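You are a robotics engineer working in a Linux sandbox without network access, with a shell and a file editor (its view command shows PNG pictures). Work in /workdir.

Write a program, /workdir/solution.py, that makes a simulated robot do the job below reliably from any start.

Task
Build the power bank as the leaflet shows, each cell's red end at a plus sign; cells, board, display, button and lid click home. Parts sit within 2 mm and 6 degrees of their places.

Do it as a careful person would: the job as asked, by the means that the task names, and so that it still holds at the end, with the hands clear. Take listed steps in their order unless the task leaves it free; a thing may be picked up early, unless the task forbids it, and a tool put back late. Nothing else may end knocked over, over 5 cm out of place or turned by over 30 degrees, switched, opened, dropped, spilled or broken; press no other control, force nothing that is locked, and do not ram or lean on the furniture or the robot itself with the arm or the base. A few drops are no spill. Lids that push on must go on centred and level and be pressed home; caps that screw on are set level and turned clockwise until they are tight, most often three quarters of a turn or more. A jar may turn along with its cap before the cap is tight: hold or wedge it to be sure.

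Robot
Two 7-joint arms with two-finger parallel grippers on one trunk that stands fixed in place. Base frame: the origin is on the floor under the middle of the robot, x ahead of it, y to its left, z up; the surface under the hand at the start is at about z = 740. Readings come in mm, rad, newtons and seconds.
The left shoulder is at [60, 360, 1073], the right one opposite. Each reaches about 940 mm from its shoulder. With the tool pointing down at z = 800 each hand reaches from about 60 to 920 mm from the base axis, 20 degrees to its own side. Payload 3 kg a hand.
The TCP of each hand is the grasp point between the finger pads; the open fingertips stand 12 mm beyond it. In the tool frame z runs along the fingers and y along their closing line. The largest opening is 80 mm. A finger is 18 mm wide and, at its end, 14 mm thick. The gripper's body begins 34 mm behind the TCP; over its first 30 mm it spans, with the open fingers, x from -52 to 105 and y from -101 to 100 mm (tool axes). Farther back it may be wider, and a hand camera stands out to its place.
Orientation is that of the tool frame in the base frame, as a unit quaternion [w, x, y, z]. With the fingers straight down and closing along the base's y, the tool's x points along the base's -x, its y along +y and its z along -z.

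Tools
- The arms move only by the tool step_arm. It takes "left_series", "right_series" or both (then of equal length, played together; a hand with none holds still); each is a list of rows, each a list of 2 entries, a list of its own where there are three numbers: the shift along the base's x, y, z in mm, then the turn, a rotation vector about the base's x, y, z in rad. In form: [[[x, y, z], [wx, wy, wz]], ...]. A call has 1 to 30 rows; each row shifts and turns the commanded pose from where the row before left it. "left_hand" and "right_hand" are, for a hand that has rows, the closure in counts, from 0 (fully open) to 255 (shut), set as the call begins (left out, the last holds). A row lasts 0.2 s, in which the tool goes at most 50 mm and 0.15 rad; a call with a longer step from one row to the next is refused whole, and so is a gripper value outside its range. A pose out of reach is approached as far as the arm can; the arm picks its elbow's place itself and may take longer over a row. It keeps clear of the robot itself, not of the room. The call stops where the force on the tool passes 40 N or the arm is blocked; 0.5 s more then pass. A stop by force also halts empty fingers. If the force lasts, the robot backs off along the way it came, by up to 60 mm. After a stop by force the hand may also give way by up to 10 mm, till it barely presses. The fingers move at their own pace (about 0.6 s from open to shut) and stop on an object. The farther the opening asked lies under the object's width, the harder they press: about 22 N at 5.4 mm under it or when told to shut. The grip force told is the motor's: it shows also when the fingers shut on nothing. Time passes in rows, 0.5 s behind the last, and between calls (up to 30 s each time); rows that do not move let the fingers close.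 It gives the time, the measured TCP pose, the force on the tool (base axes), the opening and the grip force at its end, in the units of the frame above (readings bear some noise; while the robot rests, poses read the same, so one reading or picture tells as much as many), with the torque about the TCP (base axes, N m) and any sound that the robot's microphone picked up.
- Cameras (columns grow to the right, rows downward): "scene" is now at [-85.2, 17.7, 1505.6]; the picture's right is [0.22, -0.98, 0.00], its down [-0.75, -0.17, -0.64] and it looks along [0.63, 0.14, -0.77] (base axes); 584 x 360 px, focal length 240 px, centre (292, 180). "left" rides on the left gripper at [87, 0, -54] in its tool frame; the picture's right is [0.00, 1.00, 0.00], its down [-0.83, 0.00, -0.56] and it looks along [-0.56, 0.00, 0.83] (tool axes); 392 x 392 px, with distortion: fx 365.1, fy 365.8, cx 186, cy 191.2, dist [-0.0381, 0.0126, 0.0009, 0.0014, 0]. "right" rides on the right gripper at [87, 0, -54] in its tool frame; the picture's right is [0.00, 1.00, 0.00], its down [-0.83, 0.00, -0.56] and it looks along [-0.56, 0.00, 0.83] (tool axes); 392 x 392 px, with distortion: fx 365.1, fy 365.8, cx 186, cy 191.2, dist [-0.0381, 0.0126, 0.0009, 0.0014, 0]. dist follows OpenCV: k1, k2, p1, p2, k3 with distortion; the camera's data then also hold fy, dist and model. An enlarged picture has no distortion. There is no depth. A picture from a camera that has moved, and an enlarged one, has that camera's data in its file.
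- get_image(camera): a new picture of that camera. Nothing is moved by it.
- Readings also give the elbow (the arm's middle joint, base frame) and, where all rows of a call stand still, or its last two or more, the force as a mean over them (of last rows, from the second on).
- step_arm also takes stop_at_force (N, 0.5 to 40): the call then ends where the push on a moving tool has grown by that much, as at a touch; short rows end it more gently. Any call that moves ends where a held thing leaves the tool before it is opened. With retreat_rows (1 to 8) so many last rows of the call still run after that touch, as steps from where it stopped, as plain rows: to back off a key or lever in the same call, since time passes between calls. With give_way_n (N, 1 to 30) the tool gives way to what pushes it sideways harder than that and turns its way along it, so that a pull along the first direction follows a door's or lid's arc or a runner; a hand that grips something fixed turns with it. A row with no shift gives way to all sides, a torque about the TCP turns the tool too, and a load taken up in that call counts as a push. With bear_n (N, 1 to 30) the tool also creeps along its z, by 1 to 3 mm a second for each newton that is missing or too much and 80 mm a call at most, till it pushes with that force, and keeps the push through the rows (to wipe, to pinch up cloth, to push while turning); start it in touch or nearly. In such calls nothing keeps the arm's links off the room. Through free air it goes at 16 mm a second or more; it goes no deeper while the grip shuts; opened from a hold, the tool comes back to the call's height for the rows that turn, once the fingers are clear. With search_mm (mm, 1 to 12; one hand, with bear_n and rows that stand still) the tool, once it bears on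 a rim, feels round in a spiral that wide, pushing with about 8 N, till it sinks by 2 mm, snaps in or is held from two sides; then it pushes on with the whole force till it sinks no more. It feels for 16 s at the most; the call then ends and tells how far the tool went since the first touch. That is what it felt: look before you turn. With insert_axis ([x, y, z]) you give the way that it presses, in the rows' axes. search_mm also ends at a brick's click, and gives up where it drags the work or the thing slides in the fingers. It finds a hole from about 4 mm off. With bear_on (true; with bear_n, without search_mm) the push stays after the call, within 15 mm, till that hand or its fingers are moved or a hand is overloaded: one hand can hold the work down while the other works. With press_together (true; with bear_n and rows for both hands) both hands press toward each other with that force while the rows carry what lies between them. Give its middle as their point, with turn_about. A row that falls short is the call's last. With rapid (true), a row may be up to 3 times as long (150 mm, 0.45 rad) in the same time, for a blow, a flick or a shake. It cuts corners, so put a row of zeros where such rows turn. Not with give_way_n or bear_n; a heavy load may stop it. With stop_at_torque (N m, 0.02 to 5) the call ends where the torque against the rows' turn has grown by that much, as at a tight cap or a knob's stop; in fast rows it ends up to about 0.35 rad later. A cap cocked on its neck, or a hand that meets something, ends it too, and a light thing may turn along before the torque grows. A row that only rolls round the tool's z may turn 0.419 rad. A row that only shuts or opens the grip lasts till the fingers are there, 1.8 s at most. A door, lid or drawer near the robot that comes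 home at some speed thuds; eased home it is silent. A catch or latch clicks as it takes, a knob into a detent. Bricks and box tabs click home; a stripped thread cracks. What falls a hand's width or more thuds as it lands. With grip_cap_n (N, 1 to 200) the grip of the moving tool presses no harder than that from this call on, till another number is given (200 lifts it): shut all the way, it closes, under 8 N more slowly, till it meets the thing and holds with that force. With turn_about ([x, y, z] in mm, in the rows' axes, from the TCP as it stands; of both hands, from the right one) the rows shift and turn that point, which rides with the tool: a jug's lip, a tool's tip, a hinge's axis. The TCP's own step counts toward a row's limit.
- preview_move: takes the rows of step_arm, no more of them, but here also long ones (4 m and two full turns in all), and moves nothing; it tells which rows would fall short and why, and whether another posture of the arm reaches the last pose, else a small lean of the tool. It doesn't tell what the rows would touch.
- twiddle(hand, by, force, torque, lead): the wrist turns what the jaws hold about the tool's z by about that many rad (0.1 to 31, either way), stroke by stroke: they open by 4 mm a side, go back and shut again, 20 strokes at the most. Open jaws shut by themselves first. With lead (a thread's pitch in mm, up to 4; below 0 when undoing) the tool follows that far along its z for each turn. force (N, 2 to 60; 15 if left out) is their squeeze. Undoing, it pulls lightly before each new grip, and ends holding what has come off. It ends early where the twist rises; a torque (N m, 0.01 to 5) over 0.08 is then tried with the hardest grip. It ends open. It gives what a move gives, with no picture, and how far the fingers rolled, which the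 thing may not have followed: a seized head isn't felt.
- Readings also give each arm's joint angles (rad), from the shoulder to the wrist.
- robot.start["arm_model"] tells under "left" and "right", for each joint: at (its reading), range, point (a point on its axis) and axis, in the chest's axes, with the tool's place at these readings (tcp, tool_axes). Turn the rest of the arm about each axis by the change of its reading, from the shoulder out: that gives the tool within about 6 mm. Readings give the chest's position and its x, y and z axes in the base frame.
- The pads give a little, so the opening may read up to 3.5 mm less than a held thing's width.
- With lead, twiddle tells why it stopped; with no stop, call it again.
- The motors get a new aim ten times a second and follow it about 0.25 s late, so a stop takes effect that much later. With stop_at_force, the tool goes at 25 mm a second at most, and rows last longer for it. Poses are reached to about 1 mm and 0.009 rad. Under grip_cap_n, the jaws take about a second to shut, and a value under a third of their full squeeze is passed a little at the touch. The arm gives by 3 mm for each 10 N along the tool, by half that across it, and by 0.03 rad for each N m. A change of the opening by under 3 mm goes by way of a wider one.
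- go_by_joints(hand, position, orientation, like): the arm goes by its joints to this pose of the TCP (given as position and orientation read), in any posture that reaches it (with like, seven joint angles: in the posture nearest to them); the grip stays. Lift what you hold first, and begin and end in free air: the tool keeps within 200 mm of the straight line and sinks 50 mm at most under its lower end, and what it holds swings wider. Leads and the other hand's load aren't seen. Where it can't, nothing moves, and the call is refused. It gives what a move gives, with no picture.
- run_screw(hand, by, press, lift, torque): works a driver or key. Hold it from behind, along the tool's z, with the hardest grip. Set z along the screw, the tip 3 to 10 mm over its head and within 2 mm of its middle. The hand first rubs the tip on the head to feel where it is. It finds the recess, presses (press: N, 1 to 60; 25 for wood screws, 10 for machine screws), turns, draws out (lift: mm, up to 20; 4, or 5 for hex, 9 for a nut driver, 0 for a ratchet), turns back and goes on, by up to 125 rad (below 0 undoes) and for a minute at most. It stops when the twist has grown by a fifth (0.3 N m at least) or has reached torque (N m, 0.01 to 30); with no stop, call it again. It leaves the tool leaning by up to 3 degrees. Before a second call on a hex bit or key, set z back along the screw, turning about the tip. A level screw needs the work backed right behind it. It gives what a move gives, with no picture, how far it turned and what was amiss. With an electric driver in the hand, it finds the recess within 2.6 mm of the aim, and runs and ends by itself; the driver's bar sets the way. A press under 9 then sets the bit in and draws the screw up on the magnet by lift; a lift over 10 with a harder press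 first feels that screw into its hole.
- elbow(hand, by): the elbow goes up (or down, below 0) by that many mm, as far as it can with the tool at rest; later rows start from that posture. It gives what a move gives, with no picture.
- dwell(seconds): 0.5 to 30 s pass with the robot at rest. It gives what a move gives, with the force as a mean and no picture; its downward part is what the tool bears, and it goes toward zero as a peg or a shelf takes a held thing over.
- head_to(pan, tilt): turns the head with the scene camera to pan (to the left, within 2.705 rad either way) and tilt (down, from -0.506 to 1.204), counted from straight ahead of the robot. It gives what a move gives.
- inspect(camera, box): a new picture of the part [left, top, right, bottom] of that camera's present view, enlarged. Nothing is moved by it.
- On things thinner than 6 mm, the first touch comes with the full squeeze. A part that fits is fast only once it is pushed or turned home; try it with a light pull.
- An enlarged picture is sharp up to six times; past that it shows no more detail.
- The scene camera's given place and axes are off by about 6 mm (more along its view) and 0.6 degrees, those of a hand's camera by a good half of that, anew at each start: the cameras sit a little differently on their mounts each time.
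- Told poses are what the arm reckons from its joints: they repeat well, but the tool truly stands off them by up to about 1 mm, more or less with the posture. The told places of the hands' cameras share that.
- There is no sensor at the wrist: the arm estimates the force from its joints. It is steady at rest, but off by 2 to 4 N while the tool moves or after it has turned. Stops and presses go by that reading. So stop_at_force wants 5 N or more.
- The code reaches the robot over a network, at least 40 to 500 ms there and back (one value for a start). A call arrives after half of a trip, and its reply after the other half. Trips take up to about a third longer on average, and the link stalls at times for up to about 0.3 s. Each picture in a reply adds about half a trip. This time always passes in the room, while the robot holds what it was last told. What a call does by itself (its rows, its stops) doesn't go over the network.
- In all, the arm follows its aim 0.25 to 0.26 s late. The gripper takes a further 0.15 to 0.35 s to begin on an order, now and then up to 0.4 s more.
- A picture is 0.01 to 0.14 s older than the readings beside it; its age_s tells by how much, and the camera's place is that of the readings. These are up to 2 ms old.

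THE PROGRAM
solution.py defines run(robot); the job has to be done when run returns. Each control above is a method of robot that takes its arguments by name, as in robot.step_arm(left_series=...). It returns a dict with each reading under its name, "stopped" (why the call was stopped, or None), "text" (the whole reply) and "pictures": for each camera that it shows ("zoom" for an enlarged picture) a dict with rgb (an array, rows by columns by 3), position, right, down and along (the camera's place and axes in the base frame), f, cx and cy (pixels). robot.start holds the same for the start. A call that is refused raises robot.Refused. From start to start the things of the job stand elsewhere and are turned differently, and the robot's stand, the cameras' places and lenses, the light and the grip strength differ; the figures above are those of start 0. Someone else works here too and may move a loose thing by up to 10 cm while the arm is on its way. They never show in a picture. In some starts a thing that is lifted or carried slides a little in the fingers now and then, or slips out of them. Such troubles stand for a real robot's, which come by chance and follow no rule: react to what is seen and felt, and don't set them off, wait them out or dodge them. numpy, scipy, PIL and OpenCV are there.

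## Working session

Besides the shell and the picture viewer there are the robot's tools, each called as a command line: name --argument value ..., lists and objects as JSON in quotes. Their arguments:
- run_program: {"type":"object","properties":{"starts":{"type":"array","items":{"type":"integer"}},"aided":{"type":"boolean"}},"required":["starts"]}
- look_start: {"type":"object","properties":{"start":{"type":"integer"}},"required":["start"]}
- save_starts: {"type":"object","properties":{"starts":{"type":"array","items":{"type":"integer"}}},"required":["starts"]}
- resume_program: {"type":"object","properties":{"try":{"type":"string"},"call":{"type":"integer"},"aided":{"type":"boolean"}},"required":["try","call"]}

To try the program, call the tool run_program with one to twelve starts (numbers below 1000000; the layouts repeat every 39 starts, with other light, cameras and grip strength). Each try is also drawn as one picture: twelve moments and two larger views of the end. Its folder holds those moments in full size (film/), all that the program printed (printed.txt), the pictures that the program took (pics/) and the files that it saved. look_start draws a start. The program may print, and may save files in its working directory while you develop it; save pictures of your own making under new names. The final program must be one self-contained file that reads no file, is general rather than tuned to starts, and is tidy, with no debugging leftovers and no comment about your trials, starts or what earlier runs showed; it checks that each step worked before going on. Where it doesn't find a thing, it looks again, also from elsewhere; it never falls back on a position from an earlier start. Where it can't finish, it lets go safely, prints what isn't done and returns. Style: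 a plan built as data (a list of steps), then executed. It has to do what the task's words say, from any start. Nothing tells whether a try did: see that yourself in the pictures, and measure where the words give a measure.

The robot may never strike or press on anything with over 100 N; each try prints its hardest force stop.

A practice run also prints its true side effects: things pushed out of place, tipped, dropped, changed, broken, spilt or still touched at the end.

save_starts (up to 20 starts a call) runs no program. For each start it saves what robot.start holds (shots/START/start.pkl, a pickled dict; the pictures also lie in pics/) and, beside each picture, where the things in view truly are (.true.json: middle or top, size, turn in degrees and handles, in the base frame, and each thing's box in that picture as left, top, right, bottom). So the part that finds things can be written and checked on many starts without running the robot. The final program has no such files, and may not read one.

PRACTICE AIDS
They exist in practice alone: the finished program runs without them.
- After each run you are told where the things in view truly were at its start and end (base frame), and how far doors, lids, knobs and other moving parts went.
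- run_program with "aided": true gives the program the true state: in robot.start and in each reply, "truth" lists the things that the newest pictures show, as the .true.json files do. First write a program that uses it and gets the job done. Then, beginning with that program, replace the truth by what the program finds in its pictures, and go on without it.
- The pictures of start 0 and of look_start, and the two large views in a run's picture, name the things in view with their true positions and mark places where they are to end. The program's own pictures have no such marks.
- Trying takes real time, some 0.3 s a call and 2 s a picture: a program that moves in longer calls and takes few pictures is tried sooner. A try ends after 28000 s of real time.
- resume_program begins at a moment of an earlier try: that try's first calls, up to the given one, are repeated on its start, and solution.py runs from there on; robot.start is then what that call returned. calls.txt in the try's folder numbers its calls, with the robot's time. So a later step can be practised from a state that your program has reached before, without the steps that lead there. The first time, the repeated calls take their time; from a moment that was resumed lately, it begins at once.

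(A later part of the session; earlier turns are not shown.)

```bash
cd /workdir; grep -v "fit#.* confirm\|survey\|calib\|release at" runs/033_start18/trace.txt | cut -c1-175 | head -50
```

```text
===== contact bridge t=204
      play t=206 [520.2 380.1 1220.0] aim [520.0 380.0 1220.0] F [1.00 1.00 -0.40] w 79.90  (left joints allow a turn about the tool's z of: [4.538, -2.094])
      play t=210 [390.6 -60.40 936.2] aim [390.0 -60.00 937.0] F [-2.90 3.60 -2.80] w 79.90  (right joints allow a turn about the tool's z of: [1.222, -4.363])
      play t=212 [390.7 -60.40 936.2] aim [390.2 -60.12 936.8] F [-2.80 3.60 -2.70] w 30.30  (right joints allow a turn about the tool's z of: [1.222, -4.363])
      play t=214 [391.0 -61.61 936.3] aim [390.5 -61.33 936.8] F [-2.50 3.40 -2.70] w 79.50  (right joints allow a turn about the tool's z of: [1.222, -4.363])
      play t=217 [545.2 -60.31 936.4] aim [545.0 -60.00 937.0] F [-3.00 3.00 -2.20] w 79.50  (right joints allow a turn about the tool's z of: [2.094, -4.189])
      play t=220 [700.1 -59.81 936.7] aim [700.0 -60.00 937.0] F [-2.70 3.30 -2.80] w 79.50  (right joints allow a turn about the tool's z of: [1.92, -4.363])
      play t=223 [700.4 -290.1 936.2] aim [700.0 -290.0 937.0] F [-2.40 3.50 -3.00] w 79.50  (right joints allow a turn about the tool's z of: [2.443, -3.84])
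      play t=226 [544.5 -289.8 937.3] aim [545.0 -290.0 937.0] F [-3.10 2.90 -3.40] w 79.50  (right joints allow a turn about the tool's z of: [1.92, -3.665])
      play t=228 [390.0 -290.1 936.9] aim [390.0 -290.0 937.0] F [-3.40 3.50 -2.40] w 79.50  (right joints allow a turn about the tool's z of: [2.618, -4.712])
      play t=232 [519.5 -380.0 1219.9] aim [520.0 -380.0 1220.0] F [-2.30 3.80 -1.80] w 79.50  (right joints allow a turn about the tool's z of: [2.094, -4.538])
      play t=236 [389.6 169.7 936.9] aim [390.0 170.0 937.0] F [1.10 -2.20 1.20] w 79.90  (left joints allow a turn about the tool's z of: [4.887, -2.269])
      play t=238 [389.6 169.7 937.0] aim [389.9 169.9 937.0] F [1.00 -1.50 0.70] w 30.00  (left joints allow a turn about the tool's z of: [4.887, -2.269])
      play t=241 [389.8 169.8 937.1] aim [390.1 170.0 937.1] F [0.40 -1.50 1.30] w 79.90  (left joints allow a turn about the tool's z of: [4.887, -2.269])
      play t=244 [545.1 170.1 936.9] aim [545.0 170.0 937.0] F [1.50 0.00 1.10] w 79.90  (left joints allow a turn about the tool's z of: [4.014, -1.745])
      play t=246 [700.1 169.8 936.7] aim [700.0 170.0 937.0] F [0.20 -0.20 -0.70] w 79.90  (left joints allow a turn about the tool's z of: [4.363, -1.92])
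      play t=250 [700.4 399.9 936.9] aim [700.0 400.0 937.0] F [2.50 -1.00 0.30] w 79.90  (left joints allow a turn about the tool's z of: [4.189, -2.618])
      play t=252 [545.3 400.0 936.8] aim [545.0 400.0 937.0] F [0.80 -0.50 -1.20] w 79.90  (left joints allow a turn about the tool's z of: [3.491, -2.094])
      play t=255 [389.8 399.8 936.5] aim [390.0 400.0 937.0] F [0.70 1.50 1.70] w 79.90  (left joints allow a turn about the tool's z of: [4.363, -2.967])
      play t=261 [517.7 116.1 880.0] aim [517.4 116.2 880.0] F [0.50 -0.60 -0.30] w 79.90  (left joints allow a turn about the tool's z of: [4.538, -1.92])
    fit#15 settle case s=0.86 e=737 [558.5 103.8 740.3 0.08 -0.17 -81.57] d [-3.75 -0.28 -1.80 0.57]
    fit#15 settle case s=0.87 e=740 [558.5 103.8 740.3 0.10 -0.18 -81.57] d [-0.00 0.00 -0.00 0.02]
    fit#15 settle case s=0.87 e=740 [558.5 103.8 740.3 0.08 -0.17 -81.57] d [-3.75 -0.28 -1.80 0.57]
    fit#15 settle case s=0.87 e=740 [558.5 103.8 740.3 0.08 -0.18 -81.57] d [0.00 0.00 -0.00 0.00]
    fit#15 settle case s=0.31 e=491 [558.2 103.4 740.8 0.07 -0.32 98.72] d [-4.01 -0.70 -1.28 0.42]
    fit#15 settle case s=0.31 e=494 [558.1 103.4 740.9 0.06 -0.34 98.72] d [-0.01 -0.02 0.02 0.03]
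    fit#15 settle case s=0.31 e=494 [558.1 103.4 740.9 0.06 -0.37 98.74] d [-4.03 -0.74 -1.25 0.44]
    fit#15 settle case s=0.31 e=491 [558.1 103.4 740.9 0.08 -0.39 98.76] d [-0.00 -0.01 0.02 0.04]
  confirm case (0.83 rest 0 [558.4 103.8 747.5] [0.10 -0.18 -81.57])
  case at [558.5 103.8 740.3 0.10 -0.18 -81.57]
      play t=266 [519.4 381.0 1219.8] aim [520.0 380.0 1220.0] F [0.60 0.30 0.00] w 79.90  (left joints allow a turn about the tool's z of: [4.538, -2.094])
      play t=271 [456.1 -87.34 880.1] aim [456.0 -87.20 880.0] F [-2.90 1.50 -1.20] w 79.50  (right joints allow a turn about the tool's z of: [1.92, -3.84])
    fit#17 settle contact bridge s=0.20 e=1 [491.0 -76.56 757.2 0.03 0.10 34.81] d [-8.12 -5.25 11.73 0.30]
    fit#17 settle contact bridge s=0.22 e=2 [490.5 -76.74 757.9 0.06 0.08 34.87] d [-0.52 -0.18 0.74 0.07]
    fit#17 settle contact bridge s=0.32 e=8 [493.7 -76.49 753.9 -4.50 1.51 31.46] d [-5.64 -4.54 8.37 5.63]
    fit#17 settle contact bridge s=0.29 e=11 [494.9 -75.87 751.8 -4.69 2.26 31.25] d [1.31 0.71 -2.04 0.80]
  confirm contact bridge None
      play t=276 [602.1 -369.1 879.9] aim [602.5 -368.7 880.0] F [-1.70 4.50 -2.60] w 79.50  (right joints allow a turn about the tool's z of: [2.793, -3.665])
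    fit#19 settle contact bridge s=0.42 e=13 [657.0 -385.5 747.5 0.20 0.12 0.22] d [4.54 1.77 -6.24 0.36]
    fit#19 settle contact bridge s=0.42 e=14 [657.1 -385.5 747.3 0.25 0.16 0.26] d [0.13 0.00 -0.16 0.07]
    fit#19 settle contact bridge s=0.45 e=14 [648.0 -385.7 759.4 0.99 -6.09 0.50] d [-5.30 1.52 5.66 6.18]
    fit#19 settle contact bridge s=0.50 e=24 [644.8 -385.8 763.8 0.89 -7.00 0.52] d [-3.41 -0.09 4.33 0.91]
  confirm contact bridge (0.63 rest 0 [643.8 -385.9 771.8] [0.89 -7.00 0.52])
      play t=278 [641.6 -386.1 816.4] aim [642.0 -386.2 816.1] F [-2.10 3.30 -3.50] w 53.60  (right joints allow a turn about the tool's z of: [2.793, -4.189])
    fit#20 pick contact bridge s=0.18 e=3 [645.8 -385.3 760.9 0.96 -11.15 1.04] d [0.50 0.44 -3.00 4.19]
    fit#20 pick contact bridge s=0.18 e=17 [641.8 -383.4 760.6 3.26 4.69 4.57] d [-1.30 2.09 -3.13 12.61]
  !! pick the contact bridge is not where it was
===== contact bridge t=278
      play t=280 [618.9 -391.0 880.4] aim [619.1 -390.3 880.0] F [-2.80 2.70 -3.60] w 79.50  (right joints allow a turn about the tool's z of: [2.793, -3.665])
    fit#22 settle contact bridge s=0.21 e=6 [652.7 -386.0 752.4 0.00 -0.06 0.18] d [-10.81 0.21 11.97 0.27]
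```

```bash
cd /workdir && wc -l src/* && cat dev/build.sh && cat dev/tr.sh
```

```text
   13 src/00_head.py
  390 src/10_core.py
  173 src/20_shapes.py
  203 src/25_finding.py
  169 src/30_hand.py
  144 src/40_plan.py
  231 src/50_scene.py
  427 src/60_builder.py
 1750 total
#!/bin/bash
# usage: build.sh [extra files]  -> solution.py from src/[0-3]* + extras, or all of src when no extras
cd /workdir
python3 - "$@" <<'P'
import sys,glob
extra=sys.argv[1:]
files=sorted(glob.glob('src/*.py'))
if extra and extra[0]=='--low': files=[f for f in files if f[4] in '0123']; extra=extra[1:]
open('solution.py','w').write('\n\n\n'.join(open(f).read().strip('\n') for f in files+extra)+'\n')
P
python3 -m py_compile solution.py && wc -l solution.py
#!/bin/bash
# tr.sh RUN [from-regex]: compact trace
grep -v "fit#\|confirm\|survey\|calib\|release at\|force on the tool changed" /workdir/runs/$1/trace.txt | grep -v "play.*()$" | cut -c1-170 | sed -n "/${2:-.}/,\$p"
```

```bash
cd /workdir && cat src/00_head* src/10_core*
```

```text
"""Builds the power bank of the leaflet: finds each part, carries it over the case, seats it and checks it."""

import re
from collections import Counter
from contextlib import suppress
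from copy import deepcopy
from itertools import product, takewhile
from typing import NamedTuple

import cv2
import numpy as np
from scipy import ndimage
from scipy.spatial.transform import Rotation
# ---------------------------------------------------------------- poses

UP = np.array([0.0, 0.0, 1.0])


def turn(rotvec):
    return Rotation.from_rotvec(np.asarray(rotvec, float)).as_matrix()


def rotvec(R):
    return Rotation.from_matrix(R[:3, :3]).as_rotvec()


def about_z(degrees):
    return turn([0, 0, np.radians(degrees)])


def pose(R=None, p=(0, 0, 0)):
    T = np.eye(4)
    if R is not None:
        T[:3, :3] = R
    T[:3, 3] = p
    return T


def flat(x, y, z, yaw=0.0):
    return pose(about_z(yaw), (x, y, z))


def inverse(T):
    return pose(T[:3, :3].T, -T[:3, :3].T @ T[:3, 3])


def apply(T, points):
    return np.asarray(points, float) @ T[:3, :3].T + T[:3, 3]


def shifted(T, by):
    return pose(T[:3, :3], T[:3, 3] + np.asarray(by, float))


def yaw_of(T):
    return np.degrees(np.arctan2(T[1, 0], T[0, 0]))


def wrap(degrees, period=360.0):
    return (degrees + period / 2) % period - period / 2


def unit(v):
    v = np.asarray(v, float)
    return v / np.maximum(np.linalg.norm(v, axis=-1, keepdims=True), 1e-9)


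def angle_between(A, B):
    return np.degrees(np.linalg.norm(rotvec(A[:3, :3] @ B[:3, :3].T)))


def distance(A, B):
    return np.linalg.norm(A[:3, 3] - B[:3, 3])


def nudged(T, step, pivot):
    """T after a turn step[3:] about the pivot and a shift step[:3]."""
    R = turn(step[3:])
    return pose(R @ T[:3, :3], R @ (T[:3, 3] - pivot) + pivot + step[:3])


def doubt(shift, tilt, axes=np.eye(3)):
    """Six columns that tell how far a pose may be off: shift mm along, tilt degrees about these axes."""
    columns = np.zeros((6, 6))
    columns[:3, :3], columns[3:, 3:] = axes[:3, :3] * shift, axes[:3, :3] * np.radians(tilt)
    return columns


def spread_out(points, places):
    """These points as they lie at each of many places, given as x, y, z, yaw."""
    turns = Rotation.from_euler("z", places[:, 3:], degrees=True).as_matrix()
    return points @ turns.transpose(0, 2, 1) + places[:, None, :3]


def lattice(spans, pitch):
    """Points that fill a box, its faces included, at most a pitch apart."""
    return np.array(list(product(*[np.linspace(a, b, int(np.ceil(abs(b - a) / pitch)) + 1) for a, b in spans])))


# ---------------------------------------------------------------- shapes

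class Shape:
    """A part as a camera meets it: short pieces of edge, spots of colour, and the solids that hide them."""

    def __init__(self, piece=4.0):
        self.piece = piece
        self.ends = np.zeros((0, 2, 3))
        self.blocks = []
        self.rods = []
        self.outlines = []
        self.spots = {}

    def line(self, a, b):
        a, b = np.array(a, float), np.array(b, float)
        count = int(np.linalg.norm(b - a) / self.piece + 0.87) or 1
        stops = a + np.linspace(0, 1, count + 1)[:, None] * (b - a)
        self.ends = np.concatenate([self.ends, np.stack([stops[:-1], stops[1:]], 1)])

    def loop(self, points):
        for a, b in zip(points, np.roll(points, -1, axis=0)):
            self.line(a, b)

    def patch(self, axis, at, span_a, span_b):
        """The rim of a rectangle that lies square to this axis."""
        (a0, a1), (b0, b1) = span_a, span_b
        self.loop([np.insert([float(a), b], axis, at) for a, b in ((a0, b0), (a1, b0), (a1, b1), (a0, b1))])

    def ring(self, axis, at, centre, radius, count=20):
        angles = np.arange(count) * 2 * np.pi / count
        rim = np.c_[np.cos(angles), np.sin(angles)] * radius / np.cos(np.pi / count) ** 0.67 + centre
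        points = np.insert(rim, axis, at, axis=1)
        self.ends = np.concatenate([self.ends, np.stack([points, np.roll(points, -1, axis=0)], 1)])

    def block(self, xs, ys, zs, edges=""):
        """A solid box; edges names those to be fitted: t(op), b(ottom), u(pright)."""
        self.blocks.append(np.sort([xs, ys, zs], axis=1).T)
        if "t" in edges:
            self.patch(2, zs[1], xs, ys)
        if "b" in edges:
            self.patch(2, zs[0], xs, ys)
        if "u" in edges:
            for x, y in product(xs, ys):
                self.line((x, y, zs[0]), (x, y, zs[1]))

    def rod(self, axis, span, centre, radius, outline=None):
        """A solid cylinder; outline is the stretch of it whose two contour lines are fitted."""
        self.rods.append((axis, span, np.array(centre, float), radius))
        if outline:
            self.outlines.append((axis, outline, np.array(centre, float), radius))

    def dab(self, colour, points, normals):
        """Spots of a colour; the length of a normal is the area that its spot stands for."""
        self.spots[colour] = np.r_[self.spots.get(colour, np.zeros((0, 6))), np.c_[points, normals]]

    def paint(self, colour, xs, ys, zs, pitch, faces="xyz"):
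        """Colours those faces of a box that lie square to the named axes."""
        spans = np.sort([xs, ys, zs], axis=1)
        counts = np.maximum(np.rint(np.ptp(spans, axis=1) / pitch), 1).astype(int)
        cell = np.ptp(spans, axis=1) / counts
        for axis, end in product(("xyz".index(face) for face in faces), (0, 1)):
            stops = [[span[end]] if k == axis else span[0] + (np.arange(counts[k]) + 0.5) * cell[k] for k, span in enumerate(spans)]
            points = np.array(list(product(*stops)))
            self.dab(colour, points, np.tile(np.eye(3)[axis] * (2 * end - 1) * np.delete(cell, axis).prod(), (len(points), 1)))

    def paint_round(self, colour, axis, span, radius, rings):
        """Colours the side of a cylinder that lies round this axis."""
        step = (span[1] - span[0]) / rings
        for k in range(rings):
            angles = (np.arange(9) + k / 2) * 2 * np.pi / 9
            outward = np.insert(np.c_[np.cos(angles), np.sin(angles)], axis, 0, axis=1)
            self.dab(colour, outward * radius + np.eye(3)[axis] * (span[0] + (k + 0.5) * step), outward * step * radius * 0.7)

    def with_part(self, part, T):
        """This shape with another set into it at T, square to its axes."""
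        whole = deepcopy(self)
        for colour, spots in whole.spots.items():
            whole.spots[colour] = spots[~part.hides(apply(inverse(T), spots[:, :3]), 1e4 * UP, 1.0)]
        whole.ends = np.concatenate([whole.ends, part.ends + T[:3, 3]])
        whole.blocks += [block + T[:3, 3] for block in part.blocks]
        for mine, its in ((whole.rods, part.rods), (whole.outlines, part.outlines)):
            mine += [(axis, np.add(span, T[axis, 3]), centre + np.delete(T[:3, 3], axis), radius) for axis, span, centre, radius in its]
        for colour, spots in part.spots.items():
            upward = spots[unit(spots[:, 3:])[:, 2] > 0.5]
            whole.dab(colour, apply(T, upward[:, :3]), upward[:, 3:])
        return whole

    def edges(self, eye):
        """All pieces of edge for an eye at this point of the part's frame."""
        contours = Shape(self.piece)
        for axis, (start, end), centre, radius in self.outlines:
            to_eye = np.delete(eye, axis) - centre
            half = np.arccos(min(1.0, radius / max(np.linalg.norm(to_eye), 1e-6)))
            for angle in np.arctan2(to_eye[1], to_eye[0]) + np.array([half, -half]):
                rim = centre + radius * np.array([np.cos(angle), np.sin(angle)])
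                contours.line(np.insert(rim, axis, start), np.insert(rim, axis, end))
        return np.concatenate([self.ends, contours.ends])

    def hides(self, points, eye, margin):
        """Which points lie behind the solids (grown by margin) as seen from the eye."""
        way = eye - points
        way[np.abs(way) < 1e-9] = 1e-9
        hidden = np.zeros(len(points), bool)
        for low, high in self.blocks:
            grown = np.maximum(margin, (low - high) / 2 + 0.02)
            a, b = (low - grown - points) / way, (high + grown - points) / way
            enter, leave = np.minimum(a, b).max(1), np.maximum(a, b).min(1)
            hidden |= (enter < leave) & (leave > 0) & (enter < 1)
        for axis, (start, end), centre, radius in self.rods:
            p, d = np.delete(points, axis, 1) - centre, np.delete(way, axis, 1)
            dd, pd = (d * d).sum(1), (p * d).sum(1)
            gap = pd ** 2 - dd * ((p * p).sum(1) - (radius + margin) ** 2)
            root = np.sqrt(np.maximum(gap, 0))
            a, b = (start - margin - points[:, axis]) / way[:, axis], (end + margin - points[:, axis]) / way[:, axis]
            enter = np.maximum((-pd - root) / dd, np.minimum(a, b))
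            leave = np.minimum((-pd + root) / dd, np.maximum(a, b))
            hidden |= (gap > 0) & (enter < leave) & (leave > 0) & (enter < 1)
        return hidden

    def corners(self):
        """The corners of the box round all solids."""
        rods = [np.insert(np.add.outer([-radius, radius], centre), axis, span, axis=1) for axis, span, centre, radius in self.rods]
        points = np.concatenate(self.blocks + rods)
        return np.array(list(product(*zip(points.min(0), points.max(0)))))

    def middle(self):
        return self.corners().mean(0)

    def lying(self, degrees):
        """The pose in which it lies over the origin, tipped by so many degrees about its y."""
        T = pose(turn([0, np.radians(degrees), 0]))
        corners = apply(T, self.corners())
        return shifted(T, -np.r_[corners.mean(0)[:2], corners[:, 2].min()])


# ---------------------------------------------------------------- pictures

class View:
    """A picture without distortion, its camera's pose, and what is known to stand in front."""

    def __init__(self, picture, correction=np.eye(4)):
        self.f, self.centre = float(picture["f"]), np.array([picture["cx"], picture["cy"]], float)
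        self.rgb = np.asarray(picture["rgb"])
        if picture.get("dist") is not None:
            lens = np.array([[self.f, 0, self.centre[0]], [0, picture["fy"], self.centre[1]], [0, 0, 1]])
            ideal = np.array([[self.f, 0, self.centre[0]], [0, self.f, self.centre[1]], [0, 0, 1]])
            self.rgb = cv2.undistort(self.rgb, lens, np.asarray(picture["dist"], float), None, ideal)
        self.size = np.array(self.rgb.shape[1::-1])
        u, _, v = np.linalg.svd(np.array([picture["right"], picture["down"], picture["along"]], float).T)
        self.told = pose(u @ v, picture["position"])
        self.T = self.told @ correction
        self.hiders = []
        self.smooth = cv2.GaussianBlur(self.rgb.astype(np.float32), (0, 0), 0.8)

    @property
    def eye(self):
        return self.T[:3, 3]

    def depth(self, points):
        return (np.asarray(points, float) - self.eye) @ self.T[:3, 2]

    def project(self, points):
        q = (np.asarray(points, float) - self.eye) @ self.T[:3, :3]
        return self.centre + self.f * q[..., :2] / np.maximum(q[..., 2:], 1e-3)

    def rays(self, pixels):
        xy = (np.asarray(pixels, float) - self.centre) / self.f
        return np.concatenate([xy, np.ones_like(xy[..., :1])], -1) @ self.T[:3, :3].T

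    def on_level(self, pixels, z):
        rays = self.rays(pixels)
        return self.eye + rays * (z - self.eye[2]) / np.minimum(rays[..., 2:], -1e-3)

    def within(self, pixels, border=2):
        return ((pixels >= border) & (pixels <= self.size - 1 - border)).all(-1)

    def sample(self, pixels):
        grid = np.asarray(pixels, np.float32).reshape(len(pixels), -1, 2)
        values = cv2.remap(self.smooth, grid, None, cv2.INTER_LINEAR, borderMode=cv2.BORDER_REPLICATE)
        return values.reshape(pixels.shape[:-1] + (3,))

    def shows(self, points):
        """Whether all these points lie in the picture, with nothing known in front of them."""
        return self.sees(points, Shape(), np.eye(4)).all()

    def doubt(self, T, across, deep, tilt):
        """The doubt of a pose that this view gave: it is least sure along the line of sight."""
        columns, ray = doubt((across, across, 0), tilt), self.eye - T[:3, 3]
        columns[:3, 2] = ray / ray[2] * deep
        return columns

    def sees(self, points, shape, T, others=()):
        """Which points on a part (its shape at pose T) show in the picture."""
        seen = self.within(self.project(points)) & (self.depth(points) > 20)
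        for solid, place, margin in [(shape, T, -0.12)] + [(s, P, 0.3) for s, P in [*self.hiders, *others]]:
            back = inverse(place)
            seen[seen] = ~solid.hides(apply(back, points[seen]), apply(back, self.eye), margin)
        return seen


# ---------------------------------------------------------------- fitting shapes to pictures

class Probes:
    """The visible pieces of a shape in one view, with the steps in colour found across each."""

    def __init__(self, view, shape, T, others=()):
        self.view = view
        ends = shape.edges(apply(inverse(T), view.eye))
        inner = ends.mean(1, keepdims=True) + 0.8 * (ends - ends.mean(1, keepdims=True))
        world = apply(T, inner)
        pixels = view.project(world)
        keep = view.sees(world.reshape(-1, 3), shape, T, others).reshape(-1, 2).all(1)
        keep &= np.linalg.norm(pixels[:, 1] - pixels[:, 0], axis=1) > 1.5
        self.points, self.pixels = world[keep].mean(1), pixels[keep]
        along = unit(self.pixels[:, 1] - self.pixels[:, 0])
        self.normal = np.c_[-along[:, 1], along[:, 0]]
        self.scale = view.f / view.depth(self.points)

    def slopes(self, pivot):
        """Pixels that each piece moves across itself for each of the six steps of nudged."""
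        view = self.view
        q = (self.points - view.eye) @ view.T[:3, :3]
        across = np.c_[self.normal, -(self.normal * q[:, :2]).sum(1) / q[:, 2]] * self.scale[:, None]
        across = across @ view.T[:3, :3].T
        return np.c_[across, np.cross(self.points - pivot, across)]

    def scan(self, reach):
        """Strength (0 to 1) and exact offset of the colour steps within reach pixels of each piece."""
        offsets = np.arange(-reach - 2, reach + 3)
        share = np.linspace(0, 1, 7)[None, :, None]
        spine = self.pixels[:, :1] + share * (self.pixels[:, 1:] - self.pixels[:, :1])
        grid = spine[:, :, None] + offsets[:, None] * self.normal[:, None, None]
        profile = self.view.sample(grid).mean(1)
        step = np.linalg.norm(profile[:, 2:] - profile[:, :-2], axis=2)
        step *= self.view.within(grid[:, 3, 1:-1], 1)
        left, mid, right = step[:, :-2], step[:, 1:-1], step[:, 2:]
        contrast = mid / (profile[:, 2:-2].mean(2) + 25)
        strength = np.where((mid > left) & (mid >= right), contrast ** 2 / (contrast ** 2 + 0.09 ** 2), 0)
        exact = offsets[2:-2] + np.clip(0.5 * (right - left) / np.maximum(2 * mid - left - right, 1e-6), -0.5, 0.5)
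        return strength, exact

    def nearest(self, tolerance):
        """Offset in mm and weight of the step that best continues each piece."""
        width = np.maximum(tolerance * self.scale, 1.0)[:, None]
        strength, exact = self.scan(int(2.5 * width.max()) + 1)
        merit = strength * np.exp(-0.5 * (exact / width) ** 2)
        best = np.arange(len(merit)), merit.argmax(1)
        return exact[best] / self.scale, merit[best]


def search(probes, slopes, rng):
    """The step, in units of the doubt, that lays most pieces onto colour steps; by annealed sampling."""
    reach = int(np.clip(2.5 * np.percentile(np.linalg.norm(slopes, axis=1), 90), 6, 110))
    slopes = slopes.astype(np.float32)
    peaks = probes.scan(reach)[0].astype(np.float32)
    if len(peaks) > 320:
        some = rng.choice(len(peaks), 320, replace=False)
        slopes, peaks = slopes[some], peaks[some]
    starts = np.arange(len(peaks)) * peaks.shape[1]
    pool, width, size = np.zeros((1, 6)), max(1.5, reach / 14), 1.0
    for level in range(6):
        field = peaks.copy()
        for k in range(1, int(2.5 * width) + 1):
            faded = peaks * np.exp(-0.5 * (k / width) ** 2)
            field[:, k:] = np.maximum(field[:, k:], faded[:, :-k])
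            field[:, :-k] = np.maximum(field[:, :-k], faded[:, k:])
        field -= 0.5 * field.mean(1, keepdims=True)
        field[:, [0, -1]] = 0
        count = 4000 if level == 0 else 1500
        trials = np.r_[pool, pool[rng.integers(len(pool), size=count)] + rng.normal(size=(count, 6)) * size]
        cells = np.clip(np.rint(trials.astype(np.float32) @ slopes.T) + reach, 0, 2 * reach).astype(np.int32)
        merit = field.ravel()[cells + starts].mean(1) - 0.002 * (trials ** 2).sum(1)
        pool = trials[np.argsort(-merit)[:(40, 24, 12, 6, 3, 1)[level]]]
        width, size = max(1.2, width * 0.7), size * (0.3 if level == 0 else 0.55)
    return pool[0]


class Fit(NamedTuple):
    T: np.ndarray
    support: float          # the share of the edges that show as they should, in the worse of two level directions
    evidence: float = 0.0   # mm of edge that do, less those that do not


def fit(shape, guess, view, columns, others=()):
    """Fits a shape's edges to a view, within the doubt that these columns tell."""
    pivot, rng = apply(guess, shape.middle()), np.random.default_rng(0)
    T, total = guess, np.zeros(6)
    for share, tolerance in ((1.0, 0), (0.25, 0), (0, 0.3), (0, 0.25), (0, 0.2), (0, 0.2)):
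        probes = Probes(view, shape, T, others)
        if len(probes.points) < 6:
            return Fit(guess, 0.0)
        slopes = probes.slopes(pivot + (columns @ total)[:3])
        if share:
            total = total + share * search(probes, slopes @ columns * share, rng)
        else:
            offset, weight = probes.nearest(tolerance)
            moves = slopes @ columns / probes.scale[:, None]
            weighted = moves.T * weight / 0.25 ** 2
            total = total + np.linalg.solve(weighted @ moves + np.eye(6), weighted @ offset - total)
        T = nudged(guess, columns @ total, pivot)
    level = np.delete(T[:3, :3], np.abs(T[2, :3]).argmax(), axis=1)
    telling = (slopes[:, :3] @ level / probes.scale[:, None]) ** 2
    lengths = np.linalg.norm(probes.pixels[:, 1] - probes.pixels[:, 0], axis=1) / probes.scale
    return Fit(T, float((weight @ telling / (telling.sum(0) + 0.3)).min()), float((weight - 0.4) @ lengths))
```

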